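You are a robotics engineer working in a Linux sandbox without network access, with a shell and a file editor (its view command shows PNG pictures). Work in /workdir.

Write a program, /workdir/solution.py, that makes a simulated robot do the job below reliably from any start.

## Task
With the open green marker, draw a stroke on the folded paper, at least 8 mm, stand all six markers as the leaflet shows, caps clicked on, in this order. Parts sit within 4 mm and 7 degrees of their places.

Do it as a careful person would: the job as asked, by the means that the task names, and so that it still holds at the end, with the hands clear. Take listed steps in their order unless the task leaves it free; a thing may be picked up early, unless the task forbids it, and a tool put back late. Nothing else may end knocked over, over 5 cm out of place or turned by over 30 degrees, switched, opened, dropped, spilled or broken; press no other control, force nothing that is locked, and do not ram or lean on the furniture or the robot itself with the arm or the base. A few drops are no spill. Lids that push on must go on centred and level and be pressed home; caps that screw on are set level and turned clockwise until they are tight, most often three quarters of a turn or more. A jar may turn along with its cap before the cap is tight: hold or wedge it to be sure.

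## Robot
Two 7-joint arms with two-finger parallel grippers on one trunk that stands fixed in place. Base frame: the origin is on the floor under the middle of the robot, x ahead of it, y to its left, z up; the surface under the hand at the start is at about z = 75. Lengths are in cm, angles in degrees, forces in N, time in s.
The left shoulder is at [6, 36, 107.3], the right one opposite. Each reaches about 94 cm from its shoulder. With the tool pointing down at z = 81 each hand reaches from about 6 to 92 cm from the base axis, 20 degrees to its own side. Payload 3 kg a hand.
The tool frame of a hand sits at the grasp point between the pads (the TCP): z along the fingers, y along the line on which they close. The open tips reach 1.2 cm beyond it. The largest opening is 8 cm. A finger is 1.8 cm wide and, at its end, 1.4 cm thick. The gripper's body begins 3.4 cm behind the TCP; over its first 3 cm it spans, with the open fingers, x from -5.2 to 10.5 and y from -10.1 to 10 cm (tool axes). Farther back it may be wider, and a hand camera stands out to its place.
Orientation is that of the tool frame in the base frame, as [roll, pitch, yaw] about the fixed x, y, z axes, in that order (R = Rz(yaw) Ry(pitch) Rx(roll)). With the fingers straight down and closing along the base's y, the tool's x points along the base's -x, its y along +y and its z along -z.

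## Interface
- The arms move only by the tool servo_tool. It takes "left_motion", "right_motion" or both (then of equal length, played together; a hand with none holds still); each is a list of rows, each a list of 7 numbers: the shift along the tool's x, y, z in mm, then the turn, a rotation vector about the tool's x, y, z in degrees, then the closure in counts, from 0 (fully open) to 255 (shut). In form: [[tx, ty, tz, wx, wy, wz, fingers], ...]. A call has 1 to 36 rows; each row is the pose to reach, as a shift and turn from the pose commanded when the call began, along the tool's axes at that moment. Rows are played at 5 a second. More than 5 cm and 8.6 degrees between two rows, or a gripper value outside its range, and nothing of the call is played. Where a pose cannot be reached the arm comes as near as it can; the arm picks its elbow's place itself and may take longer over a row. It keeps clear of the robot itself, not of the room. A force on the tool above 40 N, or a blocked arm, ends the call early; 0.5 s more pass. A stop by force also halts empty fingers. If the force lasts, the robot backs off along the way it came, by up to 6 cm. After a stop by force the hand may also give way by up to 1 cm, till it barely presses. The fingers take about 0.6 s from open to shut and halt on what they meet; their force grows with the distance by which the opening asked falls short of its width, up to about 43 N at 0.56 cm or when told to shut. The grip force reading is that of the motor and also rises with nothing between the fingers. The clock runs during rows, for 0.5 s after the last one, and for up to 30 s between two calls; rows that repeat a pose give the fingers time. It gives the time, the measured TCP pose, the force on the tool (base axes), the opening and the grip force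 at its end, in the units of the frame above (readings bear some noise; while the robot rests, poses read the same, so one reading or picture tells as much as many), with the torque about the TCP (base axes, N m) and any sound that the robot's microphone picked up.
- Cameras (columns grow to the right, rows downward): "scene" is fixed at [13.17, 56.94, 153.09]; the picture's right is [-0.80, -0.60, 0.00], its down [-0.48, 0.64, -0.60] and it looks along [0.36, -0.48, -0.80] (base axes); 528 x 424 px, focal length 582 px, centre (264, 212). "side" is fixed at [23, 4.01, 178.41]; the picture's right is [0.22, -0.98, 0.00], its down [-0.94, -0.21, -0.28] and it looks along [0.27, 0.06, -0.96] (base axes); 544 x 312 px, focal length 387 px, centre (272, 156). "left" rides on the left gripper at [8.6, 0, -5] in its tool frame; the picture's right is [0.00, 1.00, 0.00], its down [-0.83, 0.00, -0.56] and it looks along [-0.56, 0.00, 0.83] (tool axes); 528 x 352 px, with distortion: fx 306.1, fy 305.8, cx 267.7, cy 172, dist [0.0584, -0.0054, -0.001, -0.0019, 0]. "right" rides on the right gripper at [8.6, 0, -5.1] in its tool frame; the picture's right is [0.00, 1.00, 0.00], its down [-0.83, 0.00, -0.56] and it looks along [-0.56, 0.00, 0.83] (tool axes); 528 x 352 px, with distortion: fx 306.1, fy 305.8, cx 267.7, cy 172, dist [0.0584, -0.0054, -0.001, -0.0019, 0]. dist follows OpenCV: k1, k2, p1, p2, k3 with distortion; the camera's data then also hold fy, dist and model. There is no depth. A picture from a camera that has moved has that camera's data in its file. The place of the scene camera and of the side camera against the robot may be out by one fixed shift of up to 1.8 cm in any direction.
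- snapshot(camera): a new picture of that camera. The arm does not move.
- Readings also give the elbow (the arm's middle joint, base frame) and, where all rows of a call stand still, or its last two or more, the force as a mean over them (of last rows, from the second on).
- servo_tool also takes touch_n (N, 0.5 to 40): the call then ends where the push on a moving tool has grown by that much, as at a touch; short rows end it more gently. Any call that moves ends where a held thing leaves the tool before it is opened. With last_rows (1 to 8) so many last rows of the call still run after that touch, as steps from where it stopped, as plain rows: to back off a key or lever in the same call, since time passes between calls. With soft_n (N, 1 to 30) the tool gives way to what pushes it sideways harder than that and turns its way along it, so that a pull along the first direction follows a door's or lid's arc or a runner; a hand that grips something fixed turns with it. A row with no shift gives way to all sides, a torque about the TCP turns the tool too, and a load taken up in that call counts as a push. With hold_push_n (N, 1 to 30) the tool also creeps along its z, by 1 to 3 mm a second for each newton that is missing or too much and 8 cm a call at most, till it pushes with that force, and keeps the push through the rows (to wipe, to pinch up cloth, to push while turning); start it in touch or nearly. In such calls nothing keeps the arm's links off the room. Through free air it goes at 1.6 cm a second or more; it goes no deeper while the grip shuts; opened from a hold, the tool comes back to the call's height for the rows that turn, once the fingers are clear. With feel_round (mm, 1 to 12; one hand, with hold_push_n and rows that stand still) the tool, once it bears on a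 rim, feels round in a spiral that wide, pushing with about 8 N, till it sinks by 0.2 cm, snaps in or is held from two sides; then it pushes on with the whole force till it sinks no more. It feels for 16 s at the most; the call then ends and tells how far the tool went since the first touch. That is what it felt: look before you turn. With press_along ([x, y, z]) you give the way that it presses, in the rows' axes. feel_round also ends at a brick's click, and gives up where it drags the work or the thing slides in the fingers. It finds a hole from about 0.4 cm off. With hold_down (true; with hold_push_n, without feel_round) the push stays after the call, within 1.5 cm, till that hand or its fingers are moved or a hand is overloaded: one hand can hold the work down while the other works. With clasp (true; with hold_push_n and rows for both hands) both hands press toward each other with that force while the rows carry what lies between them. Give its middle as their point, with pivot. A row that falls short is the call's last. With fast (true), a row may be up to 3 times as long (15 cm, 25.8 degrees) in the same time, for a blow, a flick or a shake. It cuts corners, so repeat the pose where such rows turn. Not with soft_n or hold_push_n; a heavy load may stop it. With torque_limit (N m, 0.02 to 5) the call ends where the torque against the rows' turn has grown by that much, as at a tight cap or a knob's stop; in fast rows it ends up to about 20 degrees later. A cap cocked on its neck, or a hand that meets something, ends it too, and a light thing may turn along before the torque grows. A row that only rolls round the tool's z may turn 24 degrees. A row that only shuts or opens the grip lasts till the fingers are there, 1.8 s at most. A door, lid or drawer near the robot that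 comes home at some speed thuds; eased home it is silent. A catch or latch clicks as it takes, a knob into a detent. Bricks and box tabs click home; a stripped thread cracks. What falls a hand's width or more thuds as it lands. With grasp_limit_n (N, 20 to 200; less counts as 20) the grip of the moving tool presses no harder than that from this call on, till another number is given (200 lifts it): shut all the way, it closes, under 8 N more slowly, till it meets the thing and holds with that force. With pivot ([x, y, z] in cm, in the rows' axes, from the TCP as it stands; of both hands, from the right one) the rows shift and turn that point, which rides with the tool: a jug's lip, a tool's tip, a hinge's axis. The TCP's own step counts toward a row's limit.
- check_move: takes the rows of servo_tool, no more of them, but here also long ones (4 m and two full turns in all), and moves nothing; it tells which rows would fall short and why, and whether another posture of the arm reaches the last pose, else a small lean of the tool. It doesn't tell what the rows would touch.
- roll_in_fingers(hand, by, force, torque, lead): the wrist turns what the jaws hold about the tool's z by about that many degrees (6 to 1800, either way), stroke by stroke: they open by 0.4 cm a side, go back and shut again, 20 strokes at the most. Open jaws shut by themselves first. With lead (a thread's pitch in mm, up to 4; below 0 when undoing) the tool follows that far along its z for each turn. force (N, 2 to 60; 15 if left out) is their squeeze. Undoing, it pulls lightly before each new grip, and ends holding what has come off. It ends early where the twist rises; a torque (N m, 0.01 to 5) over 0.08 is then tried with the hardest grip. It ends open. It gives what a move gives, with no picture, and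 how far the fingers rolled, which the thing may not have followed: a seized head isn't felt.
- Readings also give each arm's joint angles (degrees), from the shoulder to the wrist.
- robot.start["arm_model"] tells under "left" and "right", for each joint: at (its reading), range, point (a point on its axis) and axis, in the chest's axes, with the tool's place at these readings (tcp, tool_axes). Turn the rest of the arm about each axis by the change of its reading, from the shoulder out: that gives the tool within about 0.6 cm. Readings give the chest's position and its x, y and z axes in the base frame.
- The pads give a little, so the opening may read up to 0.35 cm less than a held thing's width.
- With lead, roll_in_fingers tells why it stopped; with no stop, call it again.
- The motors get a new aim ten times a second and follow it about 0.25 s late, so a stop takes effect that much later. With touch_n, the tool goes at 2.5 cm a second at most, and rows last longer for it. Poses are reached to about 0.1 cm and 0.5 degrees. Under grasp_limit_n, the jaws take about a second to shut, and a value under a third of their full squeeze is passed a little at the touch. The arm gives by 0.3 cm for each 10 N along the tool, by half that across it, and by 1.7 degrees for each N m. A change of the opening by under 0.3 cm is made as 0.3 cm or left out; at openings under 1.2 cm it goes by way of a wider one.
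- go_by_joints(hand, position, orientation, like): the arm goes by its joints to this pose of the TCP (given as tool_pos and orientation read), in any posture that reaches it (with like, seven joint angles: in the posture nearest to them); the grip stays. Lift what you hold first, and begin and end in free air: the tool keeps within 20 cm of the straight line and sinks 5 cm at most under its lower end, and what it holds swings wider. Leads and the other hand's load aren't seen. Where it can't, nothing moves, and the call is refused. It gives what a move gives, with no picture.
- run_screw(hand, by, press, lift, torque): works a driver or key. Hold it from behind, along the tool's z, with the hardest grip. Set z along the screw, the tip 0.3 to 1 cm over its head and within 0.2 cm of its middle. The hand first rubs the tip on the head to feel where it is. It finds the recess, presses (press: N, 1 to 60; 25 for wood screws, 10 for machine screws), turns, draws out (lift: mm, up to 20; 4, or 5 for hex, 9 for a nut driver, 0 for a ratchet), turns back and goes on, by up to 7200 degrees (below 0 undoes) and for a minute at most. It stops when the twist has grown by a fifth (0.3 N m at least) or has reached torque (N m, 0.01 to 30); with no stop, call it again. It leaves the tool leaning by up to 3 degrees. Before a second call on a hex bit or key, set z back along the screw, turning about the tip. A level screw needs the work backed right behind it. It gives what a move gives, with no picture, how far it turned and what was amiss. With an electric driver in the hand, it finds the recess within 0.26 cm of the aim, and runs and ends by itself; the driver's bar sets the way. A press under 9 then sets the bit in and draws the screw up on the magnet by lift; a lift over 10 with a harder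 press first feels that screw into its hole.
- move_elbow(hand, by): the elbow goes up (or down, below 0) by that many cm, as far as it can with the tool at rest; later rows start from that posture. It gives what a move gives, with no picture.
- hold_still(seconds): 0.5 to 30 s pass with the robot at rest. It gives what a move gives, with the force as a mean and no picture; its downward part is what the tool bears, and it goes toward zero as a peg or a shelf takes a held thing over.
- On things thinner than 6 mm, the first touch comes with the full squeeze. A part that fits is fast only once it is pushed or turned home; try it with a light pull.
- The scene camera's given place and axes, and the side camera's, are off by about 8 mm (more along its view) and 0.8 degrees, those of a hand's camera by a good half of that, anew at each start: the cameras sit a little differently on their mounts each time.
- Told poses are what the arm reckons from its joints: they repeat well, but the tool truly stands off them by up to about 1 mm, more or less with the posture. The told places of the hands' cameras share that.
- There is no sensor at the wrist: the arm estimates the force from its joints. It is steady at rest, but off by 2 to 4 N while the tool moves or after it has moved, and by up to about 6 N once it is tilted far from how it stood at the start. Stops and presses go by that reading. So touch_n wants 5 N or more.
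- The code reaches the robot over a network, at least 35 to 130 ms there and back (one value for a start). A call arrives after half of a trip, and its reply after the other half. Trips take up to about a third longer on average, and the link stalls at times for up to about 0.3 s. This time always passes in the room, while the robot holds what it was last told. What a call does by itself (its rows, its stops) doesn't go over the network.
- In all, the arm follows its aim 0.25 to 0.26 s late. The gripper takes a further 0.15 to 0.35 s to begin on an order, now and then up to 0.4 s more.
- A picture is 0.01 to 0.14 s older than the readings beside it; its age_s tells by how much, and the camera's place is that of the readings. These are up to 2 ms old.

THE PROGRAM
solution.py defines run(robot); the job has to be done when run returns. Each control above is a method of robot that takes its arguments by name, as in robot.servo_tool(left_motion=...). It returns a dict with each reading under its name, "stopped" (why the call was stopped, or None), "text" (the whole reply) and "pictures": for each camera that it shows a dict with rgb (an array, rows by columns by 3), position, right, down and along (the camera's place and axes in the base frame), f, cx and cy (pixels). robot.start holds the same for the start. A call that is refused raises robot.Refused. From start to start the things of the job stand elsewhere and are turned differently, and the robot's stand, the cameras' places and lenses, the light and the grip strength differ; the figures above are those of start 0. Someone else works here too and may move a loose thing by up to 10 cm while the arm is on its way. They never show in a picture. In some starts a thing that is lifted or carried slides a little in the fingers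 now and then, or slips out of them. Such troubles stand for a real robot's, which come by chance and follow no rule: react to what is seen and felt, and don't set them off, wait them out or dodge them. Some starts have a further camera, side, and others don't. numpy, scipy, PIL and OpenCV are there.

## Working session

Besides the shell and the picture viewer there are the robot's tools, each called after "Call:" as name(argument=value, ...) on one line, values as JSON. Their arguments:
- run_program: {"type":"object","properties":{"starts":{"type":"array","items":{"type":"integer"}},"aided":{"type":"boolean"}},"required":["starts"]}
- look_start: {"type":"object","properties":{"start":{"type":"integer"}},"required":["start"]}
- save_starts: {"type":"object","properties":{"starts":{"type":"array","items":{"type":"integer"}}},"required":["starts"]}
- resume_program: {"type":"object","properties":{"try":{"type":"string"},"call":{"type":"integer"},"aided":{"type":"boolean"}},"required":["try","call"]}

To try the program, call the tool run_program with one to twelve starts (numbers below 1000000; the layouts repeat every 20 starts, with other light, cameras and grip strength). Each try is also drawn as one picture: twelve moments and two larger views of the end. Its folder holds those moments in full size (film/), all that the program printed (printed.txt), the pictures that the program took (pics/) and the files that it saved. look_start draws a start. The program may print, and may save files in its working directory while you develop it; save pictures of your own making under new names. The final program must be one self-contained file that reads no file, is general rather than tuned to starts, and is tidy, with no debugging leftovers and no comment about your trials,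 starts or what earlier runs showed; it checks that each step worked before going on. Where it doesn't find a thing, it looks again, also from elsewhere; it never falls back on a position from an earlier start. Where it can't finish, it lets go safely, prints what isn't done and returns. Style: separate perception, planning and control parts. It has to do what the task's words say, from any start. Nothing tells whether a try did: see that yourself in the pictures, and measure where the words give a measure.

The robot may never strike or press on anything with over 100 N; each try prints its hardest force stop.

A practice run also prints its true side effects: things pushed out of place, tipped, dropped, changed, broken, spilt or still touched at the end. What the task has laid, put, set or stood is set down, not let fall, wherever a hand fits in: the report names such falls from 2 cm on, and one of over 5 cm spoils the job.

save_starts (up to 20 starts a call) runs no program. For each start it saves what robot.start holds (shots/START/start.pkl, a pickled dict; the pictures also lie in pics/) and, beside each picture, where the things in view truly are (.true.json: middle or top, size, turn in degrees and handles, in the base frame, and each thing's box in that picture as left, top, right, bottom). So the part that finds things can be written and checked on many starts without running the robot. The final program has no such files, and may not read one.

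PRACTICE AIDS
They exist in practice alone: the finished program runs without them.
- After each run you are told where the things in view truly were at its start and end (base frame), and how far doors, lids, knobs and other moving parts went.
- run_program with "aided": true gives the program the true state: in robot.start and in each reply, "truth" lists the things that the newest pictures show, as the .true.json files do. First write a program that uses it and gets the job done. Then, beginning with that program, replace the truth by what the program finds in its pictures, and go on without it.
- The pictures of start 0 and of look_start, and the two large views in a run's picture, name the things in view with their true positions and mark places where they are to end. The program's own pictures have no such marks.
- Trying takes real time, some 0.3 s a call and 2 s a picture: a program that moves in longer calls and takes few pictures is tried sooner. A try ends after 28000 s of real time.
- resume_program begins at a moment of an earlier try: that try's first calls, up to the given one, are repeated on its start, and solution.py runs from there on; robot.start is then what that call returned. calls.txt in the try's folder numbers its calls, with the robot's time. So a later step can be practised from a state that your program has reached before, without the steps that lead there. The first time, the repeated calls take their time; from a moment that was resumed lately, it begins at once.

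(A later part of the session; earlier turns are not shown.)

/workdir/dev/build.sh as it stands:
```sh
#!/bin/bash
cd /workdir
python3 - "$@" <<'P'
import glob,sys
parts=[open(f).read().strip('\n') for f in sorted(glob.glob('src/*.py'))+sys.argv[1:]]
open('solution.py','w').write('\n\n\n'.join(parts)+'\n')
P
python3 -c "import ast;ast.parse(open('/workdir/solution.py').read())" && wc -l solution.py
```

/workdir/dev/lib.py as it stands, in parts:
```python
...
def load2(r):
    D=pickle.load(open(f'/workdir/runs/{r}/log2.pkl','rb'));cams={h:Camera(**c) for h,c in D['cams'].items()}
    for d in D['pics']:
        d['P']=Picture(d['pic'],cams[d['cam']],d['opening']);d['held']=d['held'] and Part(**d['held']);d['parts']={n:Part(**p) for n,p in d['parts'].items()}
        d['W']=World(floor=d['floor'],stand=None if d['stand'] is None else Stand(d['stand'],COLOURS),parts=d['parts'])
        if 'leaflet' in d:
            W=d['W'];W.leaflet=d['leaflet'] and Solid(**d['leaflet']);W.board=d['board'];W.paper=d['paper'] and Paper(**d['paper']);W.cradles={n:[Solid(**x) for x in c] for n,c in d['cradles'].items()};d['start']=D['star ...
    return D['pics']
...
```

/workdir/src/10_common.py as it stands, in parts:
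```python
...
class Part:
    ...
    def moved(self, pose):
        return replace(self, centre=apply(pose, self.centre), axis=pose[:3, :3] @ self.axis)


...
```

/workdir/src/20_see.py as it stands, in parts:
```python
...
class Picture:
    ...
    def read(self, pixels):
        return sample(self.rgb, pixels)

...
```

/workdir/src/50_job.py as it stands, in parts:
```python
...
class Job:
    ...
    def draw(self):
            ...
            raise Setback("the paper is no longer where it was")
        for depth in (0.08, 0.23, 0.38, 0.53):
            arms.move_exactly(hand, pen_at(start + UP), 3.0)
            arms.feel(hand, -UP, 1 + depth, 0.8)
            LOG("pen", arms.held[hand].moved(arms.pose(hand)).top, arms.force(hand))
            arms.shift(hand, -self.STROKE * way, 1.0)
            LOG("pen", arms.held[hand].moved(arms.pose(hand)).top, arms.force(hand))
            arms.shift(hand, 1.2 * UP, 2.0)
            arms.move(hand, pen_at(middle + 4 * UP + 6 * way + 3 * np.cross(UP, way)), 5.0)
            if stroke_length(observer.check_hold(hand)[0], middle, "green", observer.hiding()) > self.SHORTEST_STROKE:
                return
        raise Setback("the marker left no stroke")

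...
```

```bash
cd /workdir && python3 - <<'E'
exec(open('/workdir/dev/lib.py').read())
for r in('009_start2','009_start3','009_start8','009_start10'):
    L=load2(r)
    for k,d in list(enumerate(L)):
        if d['name'].endswith('draw/check_hold'):
            c=np.array(d['truth']['folded paper']['centre']);h=d['held'].moved(d['tool']);print(r,k,h.top-c,h.axis,d['P'].eye-c)
E
sed -n 96,104p runs/009_start2/calls.txt | cut -c1-300
```

```text
009_start2 26 [1.09 0.11 2.94] [ 0.85 -0.   -0.53] [5.63 0.86 5.17]
009_start2 27 [5.97 3.04 4.03] [ 0.85 -0.   -0.53] [10.49  3.8   6.28]
009_start3 25 [1.05 0.15 2.96] [ 0.85  0.   -0.53] [5.48 0.72 5.73]
009_start3 26 [5.9  3.09 3.93] [ 0.85  0.   -0.53] [10.33  3.67  6.72]
009_start3 27 [6.02 3.2  3.96] [ 0.85 -0.   -0.53] [10.3   3.77  6.12]
009_start8 26 [1.13 0.06 2.9 ] [ 0.85  0.   -0.53] [ 5.96 -0.33  5.27]
009_start8 27 [6.   2.95 3.85] [ 0.85 -0.   -0.53] [10.84  2.54  6.23]
009_start10 26 [ 1.16 -0.05  2.95] [ 0.85 -0.   -0.53] [6.12 0.2  4.83]
009_start10 27 [6.06 2.97 3.97] [ 0.85  0.   -0.53] [11.02  3.2   5.88]
96 127.0 s servo_tool
97 128.2 s servo_tool
98 130.5 s servo_tool
99 133.7 s servo_tool
100 135.4 s servo_tool
101 138.2 s servo_tool
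102 139.2 s hold_still
103 139.3 s snapshot
104 141.2 s hold_still
```

```bash
cd /workdir && sed -i 's/6 \* way + 3 \* np.cross(UP, way)/6 * way + 5.5 * np.cross(UP, way)/' src/50_job.py && dev/build.sh dev/hook.py
```

```text
2066 solution.py
```

Call:
run_program(starts=[3,4,5,6,7,11,12,13,15,17], aided=true)

```text
start 3: the program ran to its end; ended at 998 s after 640 calls; force stops 0; side effects: none; picture: runs/010_start3/film.png
truly, at the start (base frame, cm): open green marker middle [47.4, 7.0, 77.5], turned -90.0 degrees; folded paper middle [47.0, -13.9, 76.0], its own corners [[40.7, -10.3, 75.9], [40.7, -17.4, 76.1], [53.1, -17.7, 76.1], [53.1, -10.0, 75.9]], 40% lying open; open black marker middle [47.4, 12.5, 77.5], turned -90.0 degrees; open blue marker middle [47.4, -46.0, 77.5], turned -90.0 degrees; open red marker middle [47.4, -40.5, 77.5], turned -90.0 degrees; open orange marker middle [47.4, 18.0, 77.5], turned -90.0 degrees; capped purple marker middle [47.7, -35.0, 77.5], turned -90.0 degrees; loose black cap middle [58.8, -34.3, 76.7], turned 14.0 degrees; loose blue cap middle [60.0, 12.8, 76.7], turned 33.0 degrees; loose red cap middle [65.9, 7.5, 76.7], turned 87.0 degrees; loose green cap middle [58.6, -43.6, 76.7], turned 20.0 degrees; loose orange cap middle [60.9, -48.5, 76.7], turned 62.0 degrees; trying board middle [54.0, -14.0, 76.3], turned -90.0 degrees; marker stand middle [63.0, -14.0, 78.0], turned -90.0 degrees
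truly, at the end (base frame, cm): open green marker middle [63.7, -16.2, 84.0], turned -90.0 degrees; folded paper middle [47.0, -13.9, 76.0], its own corners [[40.7, -10.3, 75.9], [40.7, -17.4, 76.1], [53.1, -17.7, 76.1], [53.1, -10.0, 75.9]], 40% lying open; open black marker middle [63.6, -2.7, 84.0], turned -90.0 degrees; open blue marker middle [63.6, -7.3, 84.0], turned -90.0 degrees; open red marker middle [63.6, -11.7, 84.0], turned -90.0 degrees; open orange marker middle [63.6, -20.7, 84.0], turned -90.0 degrees; capped purple marker middle [63.6, -25.2, 84.3], turned -96.0 degrees; loose black cap middle [63.6, -2.7, 89.9], turned 168.0 degrees; loose blue cap middle [63.6, -7.3, 89.9], turned -167.0 degrees; loose red cap middle [63.6, -11.7, 89.9], turned -161.0 degrees; loose green cap middle [63.7, -16.2, 89.9], turned 162.0 degrees; loose orange cap middle [63.6, -20.7, 89.9], turned 155.0 degrees
truly, parts that move: top desk drawer slides from 0 (shut) to 340 (open) mm: 0 at the start, 0 to 0 on the way, 0 at the end
The stroke is drawn and all six markers stand capped.

start 4: the program ran to its end; ended at 1027 s after 659 calls; force stops 0; side effects: none; picture: runs/010_start4/film.png
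truly, at the start (base frame, cm): open green marker middle [57.4, 17.0, 77.5], turned -90.0 degrees; folded paper middle [57.0, -3.9, 76.0], its own corners [[50.7, -0.3, 75.9], [50.7, -7.4, 76.1], [63.1, -7.7, 76.1], [63.1, -0.1, 75.9]], 40% lying open; open black marker middle [57.4, 22.5, 77.5], turned -90.0 degrees; open blue marker middle [57.4, -36.0, 77.5], turned -90.0 degrees; open red marker middle [57.4, -30.5, 77.5], turned -90.0 degrees; open orange marker middle [57.4, 28.0, 77.5], turned -90.0 degrees; capped purple marker middle [57.7, -25.0, 77.5], turned -90.0 degrees; loose black cap middle [68.3, -28.9, 76.7], turned -82.0 degrees; loose blue cap middle [69.5, 20.2, 76.7], turned 47.0 degrees; loose red cap middle [70.4, 12.4, 76.7], turned -21.0 degrees; loose green cap middle [66.6, -34.0, 76.7], turned -83.0 degrees; loose orange cap middle [75.6, -39.0, 76.7], turned -21.0 degrees; marker stand middle [73.0, -4.0, 78.0], turned -90.0 degrees; trying board middle [64.0, -4.0, 76.3], turned -90.0 degrees; marker stand leaflet middle [95.4, 7.5, 88.3], turned -84.0 degrees
truly, at the end (base frame, cm): open green marker middle [73.6, -6.3, 84.0], turned -90.0 degrees; folded paper middle [57.0, -3.9, 76.0], its own corners [[50.6, -0.3, 75.9], [50.7, -7.5, 76.1], [63.1, -7.7, 76.1], [63.0, -0.1, 75.9]], 40% lying open; open black marker middle [73.5, 7.2, 84.0], turned -90.0 degrees; open blue marker middle [73.7, 2.7, 84.0], turned -89.0 degrees; open red marker middle [73.6, -1.7, 84.0], turned -91.0 degrees; open orange marker middle [73.5, -10.8, 84.0], turned -89.0 degrees; capped purple marker middle [73.6, -15.3, 84.3], turned -96.0 degrees; loose black cap middle [73.5, 7.2, 89.9], turned 159.0 degrees; loose blue cap middle [73.7,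 2.7, 89.9], turned -167.0 degrees; loose red cap middle [73.6, -1.7, 89.9], turned -167.0 degrees; loose green cap middle [73.6, -6.3, 89.9], turned 167.0 degrees; loose orange cap middle [73.5, -10.8, 89.9], turned 138.0 degrees
truly, parts that move: top desk drawer slides from 0 (shut) to 340 (open) mm: 0 at the start, 0 to 0 on the way, 0 at the end; left cabinet drawer slides from 0 (shut) to 330 (open) mm: 0 at the start, 0 to 0 on the way, 0 at the end
The stroke is drawn and all six markers stand capped.

start 5: the program ran to its end; ended at 955 s after 623 calls; force stops 0; side effects: none; picture: runs/010_start5/film.png
truly, at the start (base frame, cm): open green marker middle [52.4, 22.0, 77.5], turned -90.0 degrees; folded paper middle [52.0, 1.1, 76.0], its own corners [[45.7, 4.7, 75.9], [45.7, -2.4, 76.1], [58.1, -2.7, 76.1], [58.1, 5.0, 75.9]], 40% lying open; open black marker middle [52.4, 27.5, 77.5], turned -90.0 degrees; open blue marker middle [52.4, -31.0, 77.5], turned -90.0 degrees; open red marker middle [52.4, -25.5, 77.5], turned -90.0 degrees; open orange marker middle [52.4, 33.0, 77.5], turned -90.0 degrees; capped purple marker middle [52.8, -20.0, 77.5], turned -90.0 degrees; loose black cap middle [67.3, -18.2, 76.7], turned 1.0 degrees; loose blue cap middle [67.0, 30.5, 77.6], turned -90.0 degrees; loose red cap middle [71.2, 24.1, 76.7], turned -72.0 degrees; loose green cap middle [67.0, -25.5, 77.6], turned -90.0 degrees; loose orange cap middle [62.3, -29.0, 76.7], turned 40.0 degrees; trying board middle [59.0, 1.0, 76.3], turned -90.0 degrees; marker stand middle [68.0, 1.0, 78.0], turned -90.0 degrees
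truly, at the end (base frame, cm): open green marker middle [68.6, -1.3, 84.0], turned -90.0 degrees; folded paper middle [52.0, 1.1, 76.0], its own corners [[45.7, 4.7, 75.9], [45.7, -2.4, 76.1], [58.1, -2.7, 76.1], [58.1, 5.0, 75.9]], 40% lying open; open black marker middle [68.7, 12.2, 84.0], turned -90.0 degrees; open blue marker middle [68.7, 7.7, 84.0], turned -90.0 degrees; open red marker middle [68.7, 3.2, 84.0], turned -90.0 degrees; open orange marker middle [68.6, -5.8, 84.0], turned -90.0 degrees; capped purple marker middle [68.6, -10.2, 84.3], turned -90.0 degrees; loose black cap middle [68.7, 12.2, 89.9], turned 168.0 degrees; loose blue cap middle [68.7, 7.7, 89.9], turned -120.0 degrees; loose red cap middle [68.7, 3.2, 89.9], turned 167.0 degrees; loose green cap middle [68.6, -1.3, 89.9], turned -60.0 degrees; loose orange cap middle [68.6, -5.8, 89.9], turned -167.0 degrees
truly, parts that move: top desk drawer slides from 0 (shut) to 340 (open) mm: 0 at the start, 0 to 0 on the way, 0 at the end
The stroke is drawn and all six markers stand capped.

start 6: the program ran to its end; ended at 1062 s after 656 calls; force stops 0; side effects: none; picture: runs/010_start6/film.png
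truly, at the start (base frame, cm): open green marker middle [42.4, 22.0, 77.5], turned -90.0 degrees; folded paper middle [42.0, 1.1, 76.0], its own corners [[35.7, 4.7, 75.9], [35.7, -2.4, 76.1], [48.1, -2.7, 76.1], [48.1, 5.0, 75.9]], 40% lying open; open black marker middle [42.4, 27.5, 77.5], turned -90.0 degrees; open blue marker middle [42.4, -31.0, 77.5], turned -90.0 degrees; open red marker middle [42.4, -25.5, 77.5], turned -90.0 degrees; open orange marker middle [42.4, 33.0, 77.5], turned -90.0 degrees; capped purple marker middle [42.7, -20.0, 77.5], turned -90.0 degrees; loose black cap middle [50.8, -15.0, 76.7], turned 82.0 degrees; loose blue cap middle [55.9, 34.3, 76.7], turned -58.0 degrees; loose red cap middle [57.8, 20.8, 76.7], turned -22.0 degrees; loose green cap middle [59.7, -27.7, 76.7], turned -91.0 degrees; loose orange cap middle [52.0, -32.3, 76.7], turned -16.0 degrees; marker stand leaflet middle [78.7, 13.3, 88.3], turned -85.0 degrees; marker stand middle [58.0, 1.0, 78.0], turned -90.0 degrees; marker cap middle [98.3, -36.9, 86.9], turned 130.0 degrees; marker cap middle [99.9, -37.1, 86.6], turned 28.0 degrees
truly, at the end (base frame, cm): open green marker middle [58.7, -1.3, 84.0], turned -89.0 degrees; folded paper middle [42.0, 1.1, 76.0], its own corners [[35.7, 4.7, 75.9], [35.7, -2.4, 76.1], [48.1, -2.7, 76.1], [48.1, 4.9, 75.9]], 40% lying open; open black marker middle [58.6, 12.3, 84.0], turned -90.0 degrees; open blue marker middle [58.7, 7.7, 84.0], turned -90.0 degrees; open red marker middle [58.7, 3.2, 84.0], turned -90.0 degrees; open orange marker middle [58.5, -5.8, 84.0], turned -90.0 degrees; capped purple marker middle [58.6, -10.3, 84.3], turned -89.0 degrees; loose black cap middle [58.6, 12.3, 89.9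], turned 167.0 degrees; loose blue cap middle [58.7, 7.7, 89.9], turned 168.0 degrees; loose red cap middle [58.7, 3.2, 89.9], turned 168.0 degrees; loose green cap middle [58.7, -1.3, 89.9], turned -166.0 degrees; loose orange cap middle [58.5, -5.8, 89.9], turned -165.0 degrees
The stroke is drawn and all six markers stand capped.

start 7: the program ran to its end; ended at 1085 s after 694 calls; force stops 0; side effects: none; picture: runs/010_start7/film.png
truly, at the start (base frame, cm): open green marker middle [52.4, 27.0, 77.5], turned -90.0 degrees; folded paper middle [52.0, 6.1, 76.0], its own corners [[45.7, 9.7, 75.9], [45.7, 2.6, 76.1], [58.1, 2.3, 76.1], [58.1, 10.0, 75.9]], 40% lying open; open black marker middle [52.4, 32.5, 77.5], turned -90.0 degrees; open blue marker middle [52.4, -26.0, 77.5], turned -90.0 degrees; open red marker middle [52.4, -20.5, 77.5], turned -90.0 degrees; open orange marker middle [52.4, 38.0, 77.5], turned -90.0 degrees; capped purple marker middle [52.7, -15.0, 77.5], turned -90.0 degrees; loose black cap middle [59.3, -9.8, 76.7], turned -17.0 degrees; loose blue cap middle [71.1, 34.1, 76.7], turned -81.0 degrees; loose red cap middle [70.2, 24.8, 76.7], turned -48.0 degrees; loose green cap middle [63.8, -20.4, 76.7], turned 20.0 degrees; loose orange cap middle [67.4, -23.1, 76.7], turned 8.0 degrees; marker stand middle [68.0, 6.0, 78.0], turned -90.0 degrees; trying board middle [59.0, 6.0, 76.3], turned -90.0 degrees
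truly, at the end (base frame, cm): open green marker middle [68.6, 3.7, 84.0], turned -90.0 degrees; folded paper middle [52.0, 6.0, 76.0], its own corners [[45.7, 9.7, 75.9], [45.8, 2.5, 76.1], [58.2, 2.2, 76.1], [58.1, 9.9, 75.9]], 39% lying open; open black marker middle [68.6, 17.2, 84.0], turned -84.0 degrees; open blue marker middle [68.6, 12.7, 84.0], turned -90.0 degrees; open red marker middle [68.6, 8.2, 84.0], turned -90.0 degrees; open orange marker middle [68.6, -0.7, 84.0], turned -90.0 degrees; capped purple marker middle [68.6, -5.2, 84.3], turned -90.0 degrees; loose black cap middle [68.6, 17.2, 89.9], turned 164.0 degrees; loose blue cap middle [68.6, 12.7, 89.9], turned 172.0 degrees; loose red cap middle [68.6, 8.2, 89.9], turned 171.0 degrees; loose green cap middle [68.6, 3.7, 89.9], turned -167.0 degrees; loose orange cap middle [68.6, -0.7, 89.9], turned 165.0 degrees
truly, parts that move: top desk drawer slides from 0 (shut) to 340 (open) mm: 0 at the start, 0 to 0 on the way, 0 at the end
The stroke is drawn and all six markers stand capped.

start 11: the program ran to its end; ended at 1145 s after 727 calls; force stops 0; side effects: none; picture: runs/010_start11/film.png
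truly, at the start (base frame, cm): open green marker middle [57.4, 17.0, 77.5], turned -90.0 degrees; folded paper middle [57.0, -3.9, 76.0], its own corners [[50.7, -0.3, 75.9], [50.7, -7.4, 76.1], [63.1, -7.7, 76.1], [63.1, -0.1, 75.9]], 40% lying open; open black marker middle [57.4, 22.5, 77.5], turned -90.0 degrees; open blue marker middle [57.4, -36.0, 77.5], turned -90.0 degrees; open red marker middle [57.4, -30.5, 77.5], turned -90.0 degrees; open orange marker middle [57.4, 28.0, 77.5], turned -90.0 degrees; capped purple marker middle [57.7, -25.0, 77.5], turned -90.0 degrees; loose black cap middle [74.9, -20.7, 76.7], turned 79.0 degrees; loose blue cap middle [72.3, 27.5, 76.7], turned -37.0 degrees; loose red cap middle [75.8, 22.8, 76.7], turned -44.0 degrees; loose green cap middle [66.8, -31.4, 76.7], turned -43.0 degrees; loose orange cap middle [74.6, -37.6, 76.7], turned -19.0 degrees; trying board middle [64.0, -4.0, 76.3], turned -90.0 degrees; marker stand middle [73.0, -4.0, 78.0], turned -90.0 degrees
truly, at the end (base frame, cm): open green marker middle [73.7, -6.3, 84.0], turned -90.0 degrees; folded paper middle [56.9, -3.9, 76.0], its own corners [[50.6, -0.3, 75.9], [50.7, -7.4, 76.1], [63.1, -7.7, 76.1], [63.0, 0.0, 75.9]], 39% lying open; open black marker middle [73.6, 7.3, 84.0], turned -90.0 degrees; open blue marker middle [73.6, 2.7, 84.0], turned -89.0 degrees; open red marker middle [73.7, -1.8, 84.0], turned -90.0 degrees; open orange marker middle [73.6, -10.7, 84.0], turned -91.0 degrees; capped purple marker middle [73.7, -15.3, 84.3], turned -90.0 degrees; loose black cap middle [73.6, 7.3, 89.9], turned 134.0 degrees; loose blue cap middle [73.6, 2.7, 89.9], turned -162.0 degrees; loose red cap middle [73.7, -1.8, 89.9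], turned -165.0 degrees; loose green cap middle [73.7, -6.3, 89.9], turned -171.0 degrees; loose orange cap middle [73.6, -10.7, 89.9], turned -160.0 degrees
truly, parts that move: top desk drawer slides from 0 (shut) to 340 (open) mm: 0 at the start, 0 to 0 on the way, 0 at the end
Setback: the black cap is no longer where it was
The stroke is drawn and all six markers stand capped.

start 12: the program ran to its end; ended at 1155 s after 720 calls; force stops 0; side effects: none; picture: runs/010_start12/film.png
truly, at the start (base frame, cm): open green marker middle [47.4, 22.0, 77.5], turned -90.0 degrees; folded paper middle [47.0, 1.1, 76.0], its own corners [[40.7, 4.7, 75.9], [40.7, -2.4, 76.1], [53.1, -2.7, 76.1], [53.1, 5.0, 75.9]], 40% lying open; open black marker middle [47.4, 27.5, 77.5], turned -90.0 degrees; open blue marker middle [47.4, -31.0, 77.5], turned -90.0 degrees; open red marker middle [47.4, -25.5, 77.5], turned -90.0 degrees; open orange marker middle [47.4, 33.0, 77.5], turned -90.0 degrees; capped purple marker middle [47.7, -20.0, 77.5], turned -90.0 degrees; loose black cap middle [62.9, -15.3, 76.7], turned 23.0 degrees; loose blue cap middle [60.9, 34.0, 76.7], turned -23.0 degrees; loose red cap middle [65.4, 28.3, 76.7], turned -5.0 degrees; loose green cap middle [65.3, -28.9, 76.7], turned -42.0 degrees; loose orange cap middle [61.2, -33.7, 76.7], turned -49.0 degrees; marker stand middle [63.0, 1.0, 78.0], turned -90.0 degrees; trying board middle [54.0, 1.0, 76.3], turned -90.0 degrees; marker stand leaflet middle [83.0, 11.1, 88.3], turned -92.0 degrees; small whiteboard middle [73.5, 55.0, 75.4], turned -87.0 degrees
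truly, at the end (base frame, cm): open green marker middle [63.6, -1.2, 84.0], turned -89.0 degrees; folded paper middle [47.0, 1.1, 76.0], its own corners [[40.7, 4.7, 75.9], [40.7, -2.4, 76.1], [53.1, -2.7, 76.1], [53.1, 5.0, 75.9]], 40% lying open; open black marker middle [63.6, 12.3, 84.0], turned -89.0 degrees; open blue marker middle [63.6, 7.8, 84.0], turned -89.0 degrees; open red marker middle [63.6, 3.3, 84.0], turned -89.0 degrees; open orange marker middle [63.6, -5.7, 84.0], turned -90.0 degrees; capped purple marker middle [63.6, -10.2, 84.3], turned -90.0 degrees; loose black cap middle [63.6, 12.3, 89.9], turned 147.0 degrees; loose blue cap middle [63.6, 7.8, 89.9], turned -166.0 degrees; loose red cap middle [63.6, 3.3, 89.9], turned 163.0 degrees; loose green cap middle [63.6, -1.2, 89.9], turned 164.0 degrees; loose orange cap middle [63.6, -5.7, 89.9], turned 161.0 degrees
truly, parts that move: left cabinet drawer slides from 0 (shut) to 330 (open) mm: 0 at the start, 0 to 0 on the way, 0 at the end
The stroke is drawn and all six markers stand capped.

start 13: the program ran to its end; ended at 1031 s after 667 calls; force stops 0; side effects: none; picture: runs/010_start13/film.png
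truly, at the start (base frame, cm): open green marker middle [42.4, 17.0, 77.5], turned -90.0 degrees; folded paper middle [42.0, -3.9, 76.0], its own corners [[35.7, -0.3, 75.9], [35.7, -7.4, 76.1], [48.1, -7.7, 76.1], [48.1, 0.0, 75.9]], 40% lying open; open black marker middle [42.4, 22.5, 77.5], turned -90.0 degrees; open blue marker middle [42.4, -36.0, 77.5], turned -90.0 degrees; open red marker middle [42.4, -30.5, 77.5], turned -90.0 degrees; open orange marker middle [42.4, 28.0, 77.5], turned -90.0 degrees; capped purple marker middle [42.7, -25.0, 77.5], turned -90.0 degrees; loose black cap middle [58.1, -21.5, 76.7], turned -69.0 degrees; loose blue cap middle [59.0, 25.0, 76.7], turned -82.0 degrees; loose red cap middle [56.0, 21.1, 76.7], turned 35.0 degrees; loose green cap middle [60.0, -30.5, 76.7], turned -42.0 degrees; loose orange cap middle [53.9, -38.9, 76.7], turned -1.0 degrees; marker stand middle [58.0, -4.0, 78.0], turned -90.0 degrees; trying board middle [49.0, -4.0, 76.3], turned -90.0 degrees; small whiteboard middle [68.5, 50.0, 75.4], turned -87.0 degrees
truly, at the end (base frame, cm): open green marker middle [58.7, -6.2, 84.0], turned -89.0 degrees; folded paper middle [42.0, -3.9, 76.0], its own corners [[35.7, -0.3, 75.9], [35.7, -7.4, 76.1], [48.1, -7.7, 76.1], [48.1, 0.0, 75.9]], 40% lying open; open black marker middle [58.6, 7.3, 84.0], turned -90.0 degrees; open blue marker middle [58.7, 2.7, 84.0], turned -90.0 degrees; open red marker middle [58.6, -1.8, 84.0], turned -91.0 degrees; open orange marker middle [58.6, -10.7, 84.0], turned -90.0 degrees; capped purple marker middle [58.6, -15.3, 84.3], turned -90.0 degrees; loose black cap middle [58.6, 7.3, 89.9], turned 165.0 degrees; loose blue cap middle [58.7, 2.7, 89.9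], turned -163.0 degrees; loose red cap middle [58.6, -1.8, 89.9], turned -166.0 degrees; loose green cap middle [58.7, -6.2, 89.9], turned -169.0 degrees; loose orange cap middle [58.6, -10.7, 89.9], turned -167.0 degrees
truly, parts that move: left cabinet drawer slides from 0 (shut) to 330 (open) mm: 0 at the start, 0 to 0 on the way, 0 at the end
The stroke is drawn and all six markers stand capped.

start 15: the program ran to its end; ended at 1089 s after 707 calls; force stops 0; side effects: none; picture: runs/010_start15/film.png
truly, at the start (base frame, cm): open green marker middle [37.4, 17.0, 77.5], turned -90.0 degrees; folded paper middle [37.0, -3.9, 76.0], its own corners [[30.7, -0.3, 75.9], [30.7, -7.4, 76.1], [43.1, -7.7, 76.1], [43.1, 0.0, 75.9]], 40% lying open; open black marker middle [37.4, 22.5, 77.5], turned -90.0 degrees; open blue marker middle [37.4, -36.0, 77.5], turned -90.0 degrees; open red marker middle [37.4, -30.5, 77.5], turned -90.0 degrees; open orange marker middle [37.4, 28.0, 77.5], turned -90.0 degrees; capped purple marker middle [37.7, -25.0, 77.5], turned -90.0 degrees; loose black cap middle [49.2, -23.8, 76.7], turned 35.0 degrees; loose blue cap middle [51.3, 20.5, 76.7], turned -45.0 degrees; loose red cap middle [54.4, 16.6, 76.7], turned 54.0 degrees; loose green cap middle [52.9, -28.3, 76.7], turned 21.0 degrees; loose orange cap middle [54.4, -37.0, 76.7], turned -42.0 degrees; marker stand leaflet middle [77.0, 5.9, 88.3], turned -81.0 degrees; marker stand middle [53.0, -4.0, 78.0], turned -90.0 degrees; trying board middle [44.0, -4.0, 76.3], turned -90.0 degrees; small whiteboard middle [63.5, 50.0, 75.4], turned -87.0 degrees
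truly, at the end (base frame, cm): open green marker middle [53.6, -6.2, 84.0], turned -90.0 degrees; folded paper middle [37.0, -3.9, 76.0], its own corners [[30.7, -0.3, 75.9], [30.7, -7.4, 76.1], [43.1, -7.7, 76.1], [43.1, -0.1, 75.9]], 40% lying open; open black marker middle [53.6, 7.2, 84.0], turned -100.0 degrees; open blue marker middle [53.6, 2.7, 84.0], turned -91.0 degrees; open red marker middle [53.7, -1.7, 84.0], turned -90.0 degrees; open orange marker middle [53.6, -10.7, 84.0], turned -90.0 degrees; capped purple marker middle [53.6, -15.3, 84.3], turned -97.0 degrees; loose black cap middle [53.6, 7.2, 89.9], turned 177.0 degrees; loose blue cap middle [53.6, 2.7, 89.9], turned -168.0 degrees; loose red cap middle [53.7, -1.7, 89.9], turned 166.0 degrees; loose green cap middle [53.6, -6.2, 89.9], turned -159.0 degrees; loose orange cap middle [53.6, -10.7, 89.9], turned 161.0 degrees; small whiteboard middle [63.5, 50.0, 75.4], turned -87.0 degrees
Setback: there is no way to the stand
Setback: there is no way to the stand
Setback: there is no way to the stand
Setback: there is no way to the stand
The stroke is drawn and all six markers stand capped.

start 17: the program ran to its end; ended at 1035 s after 640 calls; force stops 0; side effects: none; picture: runs/010_start17/film.png
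truly, at the start (base frame, cm): open green marker middle [52.4, 12.0, 77.5], turned -90.0 degrees; folded paper middle [52.0, -8.9, 76.0], its own corners [[45.7, -5.3, 75.9], [45.7, -12.4, 76.1], [58.1, -12.7, 76.1], [58.1, -5.0, 75.9]], 40% lying open; open black marker middle [52.4, 17.5, 77.5], turned -90.0 degrees; open blue marker middle [52.4, -41.0, 77.5], turned -90.0 degrees; open red marker middle [52.4, -35.5, 77.5], turned -90.0 degrees; open orange marker middle [52.4, 23.0, 77.5], turned -90.0 degrees; capped purple marker middle [52.7, -30.0, 77.5], turned -90.0 degrees; loose black cap middle [59.9, -22.5, 76.7], turned 57.0 degrees; loose blue cap middle [64.6, 20.1, 76.7], turned -23.0 degrees; loose red cap middle [71.1, 9.0, 76.7], turned -40.0 degrees; loose green cap middle [69.5, -34.2, 76.7], turned -59.0 degrees; loose orange cap middle [70.2, -40.7, 76.7], turned 11.0 degrees; marker stand middle [68.0, -9.0, 78.0], turned -90.0 degrees; trying board middle [59.0, -9.0, 76.3], turned -90.0 degrees; marker stand leaflet middle [88.8, 0.3, 88.3], turned -86.0 degrees
truly, at the end (base frame, cm): open green marker middle [68.6, -11.2, 84.0], turned -89.0 degrees; folded paper middle [52.0, -8.9, 76.0], its own corners [[45.6, -5.3, 75.9], [45.7, -12.4, 76.1], [58.1, -12.7, 76.1], [58.0, -5.0, 75.9]], 40% lying open; open black marker middle [68.6, 2.3, 84.0], turned -90.0 degrees; open blue marker middle [68.5, -2.2, 84.0], turned -90.0 degrees; open red marker middle [68.7, -6.7, 84.0], turned -89.0 degrees; open orange marker middle [68.6, -15.7, 84.0], turned -90.0 degrees; capped purple marker middle [68.6, -20.2, 84.3], turned -95.0 degrees; loose black cap middle [68.6, 2.3, 89.9], turned -165.0 degrees; loose blue cap middle [68.5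, -2.2, 89.9], turned -156.0 degrees; loose red cap middle [68.7, -6.7, 89.9], turned 160.0 degrees; loose green cap middle [68.6, -11.2, 89.9], turned -172.0 degrees; loose orange cap middle [68.6, -15.7, 89.9], turned -168.0 degrees
truly, parts that move: top desk drawer slides from 0 (shut) to 340 (open) mm: 0 at the start, 0 to 0 on the way, 0 at the end
The stroke is drawn and all six markers stand capped.
```

```bash
cd /workdir && ls && ls src dev && wc -l src/* && python3 dev/rep.py 010
```

```text
dev
pics
runs
shots
solution.py
src
start0
tt.py
dev:
base.py
build.sh
collect.py
cols.py
crops.py
ed.py
feas.py
hook.py
kin.py
lib.py
mont.py
ortho.py
rep.py
t0.py
t1.py
t10.py
t11.py
t2.py
t3.py
t4.py
t5.py
t6.py
t7.py
t8.py
t9.py

src:
10_common.py
20_see.py
22_parts.py
24_flat.py
30_plan.py
32_grasp.py
40_control.py
45_observe.py
50_job.py
  233 src/10_common.py
  292 src/20_see.py
  251 src/22_parts.py
   80 src/24_flat.py
  235 src/30_plan.py
  188 src/32_grasp.py
  164 src/40_control.py
  274 src/45_observe.py
  264 src/50_job.py
 1981 total
== 010_start11 147 end real 1232.46
 stroke ['2.12'] loose .97 .98 .92 .93 .81 .95 .83 .98 .89 .92 .61 .60 .73 .73 | pre .92 .84 .92 .93 .56 .77 .88 .99 .95 .93 .45 .54 .58
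 standing .98 .98 1.00 .99 .92 1.00 .99 .96 .98 1.00 .99 1.00 .98 .96 .99 .99 | slid 
 hollow 4.4 1.0 1.5 4.5 1.5 1.5 5.1 1.5 1.5 4.2 1.5 1.5 0.2 -2.8 -1.1 -1.6 1.5 1.5 1.5 2.8 1.5 1.5
 heard snap:22.8 snap:11.3 snap:14.5 snap:17.7 snap:16.7 | in 0.01 -0.02 -0.07 -0.07 0.04 0.04 -0.01 0.08 0.06 0.09 0.05 | touches 0 | find_stand 3 lay 1
    605  951.9 p125 SETBACK take the black cap is no longer where it was
== 010_start12 149 end real 1218.03
 stroke ['2.12'] loose .74 .76 .79 .82 .57 .79 .83 .87 .91 .88 .39 .45 .13 .14 .00 .45 | pre .87 .87 .91 .93 .63 .84 .79 .91 .97 .90 .68
 standing .99 .91 .91 .99 .96 1.00 .99 .98 .99 .86 .99 .92 1.00 .96 .95 .75 | slid grem.15 oram.17
 hollow -1.5 -6.9 1.5 -1.5 -6.0 1.5 4.0 1.5 1.5 -0.8 -4.6 1.5 -1.2 -1.2 -1.5 1.3
 heard snap:19.6 snap:13.2 snap:18.4 snap:14.8 snap:17.6 | in 0.03 0.04 0.02 0.05 -0.01 2.76 0.02* 0.05 0.09 0.14 0.12 0.06 | touches 3 | find_stand 3 lay 0
== 010_start13 136 end real 1148.12
 stroke ['1.92'] loose .97 .97 .94 .94 .81 .97 .87 .88 .86 .94 .71 | pre .90 .83 .93 .88 .59 .83 .84 1.00 .92 .99 .78
 standing .99 .97 1.00 .99 .99 .99 .99 .83 .99 .96 .98 .99 .99 .98 .93 .84 | slid grem.19 oram.13 blum.18 redm.15 blam.14
 hollow 2.0 1.5 1.5 4.2 1.4 1.5 3.0 1.5 1.5 6.2 1.4 1.5 -1.2 -7.6 1.3
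 heard snap:15.3 snap:17.3 snap:18.9 snap:21.7 snap:18.1 | in 2.66 -0.03* 0.02 2.61 0.03* 2.63 -0.05* 2.68 -0.02* 0.00 0.03 0.01 0.05 0.07 0.06 | touches 9 | find_stand 3 lay 0
== 010_start15 142 end real 1201.97
 stroke ['2.00'] loose .96 .99 .99 .98 .85 .94 .99 .90 .87 .96 .84 .82 | pre .90 .83 .91 .93 .64 .82 .87 1.00 .85 .81 .85 .80
 standing .98 .97 .99 .95 .99 .98 .99 1.00 .98 .83 .97 .98 .97 .78 .99 .84 | slid 
 hollow 5.0 1.5 1.5 -1.5 -2.5 1.4 2.0 1.5 1.5 -1.5 -2.1 1.4 8.1 1.2 1.5
 heard snap:17.2 snap:20.7 snap:11.6 snap:16.1 snap:20.2 | in 0.01 -0.06 0.08 -0.01 0.08 0.05 0.02 -0.01 0.07 0.05 0.03 | touches 0 | find_stand 4 lay 1
    192  281.5 p46 REFUSED go_by_joints it found no way there; nothing moved
    192  281.5 p46 SETBACK bring there is no way to the stand
    194  283.2 p46 REFUSED go_by_joints it found no way there; nothing moved
    194  283.2 p46 SETBACK bring there is no way to the stand
    196  285.2 p46 REFUSED go_by_joints it found no way there; nothing moved
    196  285.2 p46 SETBACK bring there is no way to the stand
    198  287.2 p46 REFUSED go_by_joints it found no way there; nothing moved
    198  287.2 p46 SETBACK bring there is no way to the stand
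== 010_start17 131 end real 1155.36
 stroke ['1.88'] loose .86 .78 .97 .96 .66 .95 .88 .92 .95 .99 .80 | pre .88 .85 .88 .91 .62 .78 .89 .98 .99 .85 .78
 standing .98 .99 1.00 1.00 1.00 1.00 .92 .97 .95 .94 .95 .99 .97 .90 .81 .99 | slid 
 hollow 5.2 1.5 1.5 4.3 1.4 1.5 1.7 1.5 1.5 -1.3 -4.8 1.4 6.1 1.4 1.4
 heard snap:21.2 snap:17.4 snap:16.3 snap:16.4 snap:15.5 | in 0.01 -0.01 0.08 0.08 0.04 0.16 0.05 0.10 0.11 0.07 0.09 | touches 1 | find_stand 3 lay 0
== 010_start3 131 end real 1110.33
 stroke ['1.96'] loose .98 1.00 .98 .98 .88 1.00 .93 .85 .96 .91 .72 | pre .87 .86 .92 .93 .70 .92 .78 .97 1.00 .98 .76
 standing .95 .98 .97 .98 .97 1.00 .99 .83 .96 .83 .99 .99 .98 1.00 .99 .83 | slid grem.16
 hollow -1.1 -3.5 1.5 -1.5 -5.2 1.5 5.2 1.5 1.5 -1.5 1.5 -1.4 -3.6 1.5
 heard snap:17.6 snap:16.7 snap:16.9 snap:9.4 snap:20.9 | in 0.01 -0.04 -0.07 0.06 -0.02 0.04 0.08 0.04 0.06 0.02 0.03 | touches 0 | find_stand 3 lay 0
== 010_start4 136 end real 1181.93
 stroke ['1.93'] loose .89 .97 .83 .84 .83 .78 .83 .63 .97 .97 .68 | pre .88 .84 .92 .91 .69 .88 .83 .92 .98 .98 .97
 standing .95 .98 .99 1.00 .95 1.00 .98 .83 .95 1.00 .99 .88 .99 .84 .96 .88 | slid grem.16 blum.13 redm.13 purm.17 blac.13
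 hollow -1.5 -5.1 1.5 -1.5 -4.3 1.5 5.6 1.5 1.5 1.5 1.5 -0.8 -4.2 1.5
 heard snap:17.4 snap:16.4 snap:15.9 snap:20.4 snap:14. | in 0.05 -0.01 2.92 0.10* 0.08 -0.05 3.03 0.10* 0.04 0.04 -0.00 -0.02 0.09 | touches 5 | find_stand 4 lay 0
== 010_start5 129 end real 1073.03
 stroke ['2.00'] loose .96 .99 .95 .97 .85 .98 .95 .99 .93 .94 .92 | pre .90 .84 .93 .91 .70 .81 1.00 .97 1.00 .92 .66
 standing 1.00 .97 .99 .99 .95 1.00 .85 .87 1.00 .90 .99 .94 1.00 .83 .99 1.00 | slid grem.13 blum.16
 hollow 1.5 1.4 1.4 6.1 1.5 1.5 1.5 1.5 1.5 -1.5 -6.3 1.5 -1.3 -2.2 1.5
 heard snap:18.8 snap:15.5 snap:17.5 snap:18.6 snap:16.1 | in 0.01 -0.01 0.04 0.02 -0.03 0.05 0.00 0.00 -0.01 0.10 0.07 | touches 1 | find_stand 3 lay 0
== 010_start6 132 end real 1147.16
 stroke ['1.92'] loose .92 .90 .97 .99 .74 .96 .87 .93 .97 .95 .64 | pre .87 .90 .89 .93 .55 .88 .81 1.00 .82 .93 .86
 standing .99 .99 .99 1.00 .89 1.00 .98 .84 .94 .83 1.00 .83 .98 .83 .94 .79 | slid 
 hollow 5.1 1.5 1.5 4.0 1.5 1.5 -1.5 -5.5 1.5 -1.4 -4.9 1.5 -0.9 -5.4 1.5
 heard snap:12.8 snap:20.6 snap:23.4 snap:13.2 snap:18.5 | in 0.07 0.02 -0.03 0.02 0.05 0.06 0.11 0.05 0.00 0.04 0.04 | touches 0 | find_stand 3 lay 0
== 010_start7 138 end real 1199.76
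 stroke ['2.00'] loose .97 .95 .92 .97 .79 .94 .97 .95 .96 .87 .26 .69 | pre .91 .88 .91 .88 .65 .92 .95 .84 .84 .94 .80
 standing .97 1.00 .95 .99 .95 1.00 1.00 .90 .98 .83 .98 .83 .99 .92 .97 .98 | slid grem.17 oram.27 blam.28
 hollow 7.5 0.6 1.5 -1.5 -4.5 1.5 -1.5 1.5 -1.4 -4.5 1.5 -1.1 -1.3 1.5
 heard snap:20.5 snap:18.2 snap:11.5 snap:19.6 snap:13.9 | in -0.03 -0.04 2.75 0.01* 2.81 0.03* 2.71 -0.03* 2.99 0.31* 0.11 0.15 0.08 -0.02 0.08 | touches 10 | find_stand 3 lay 0
```

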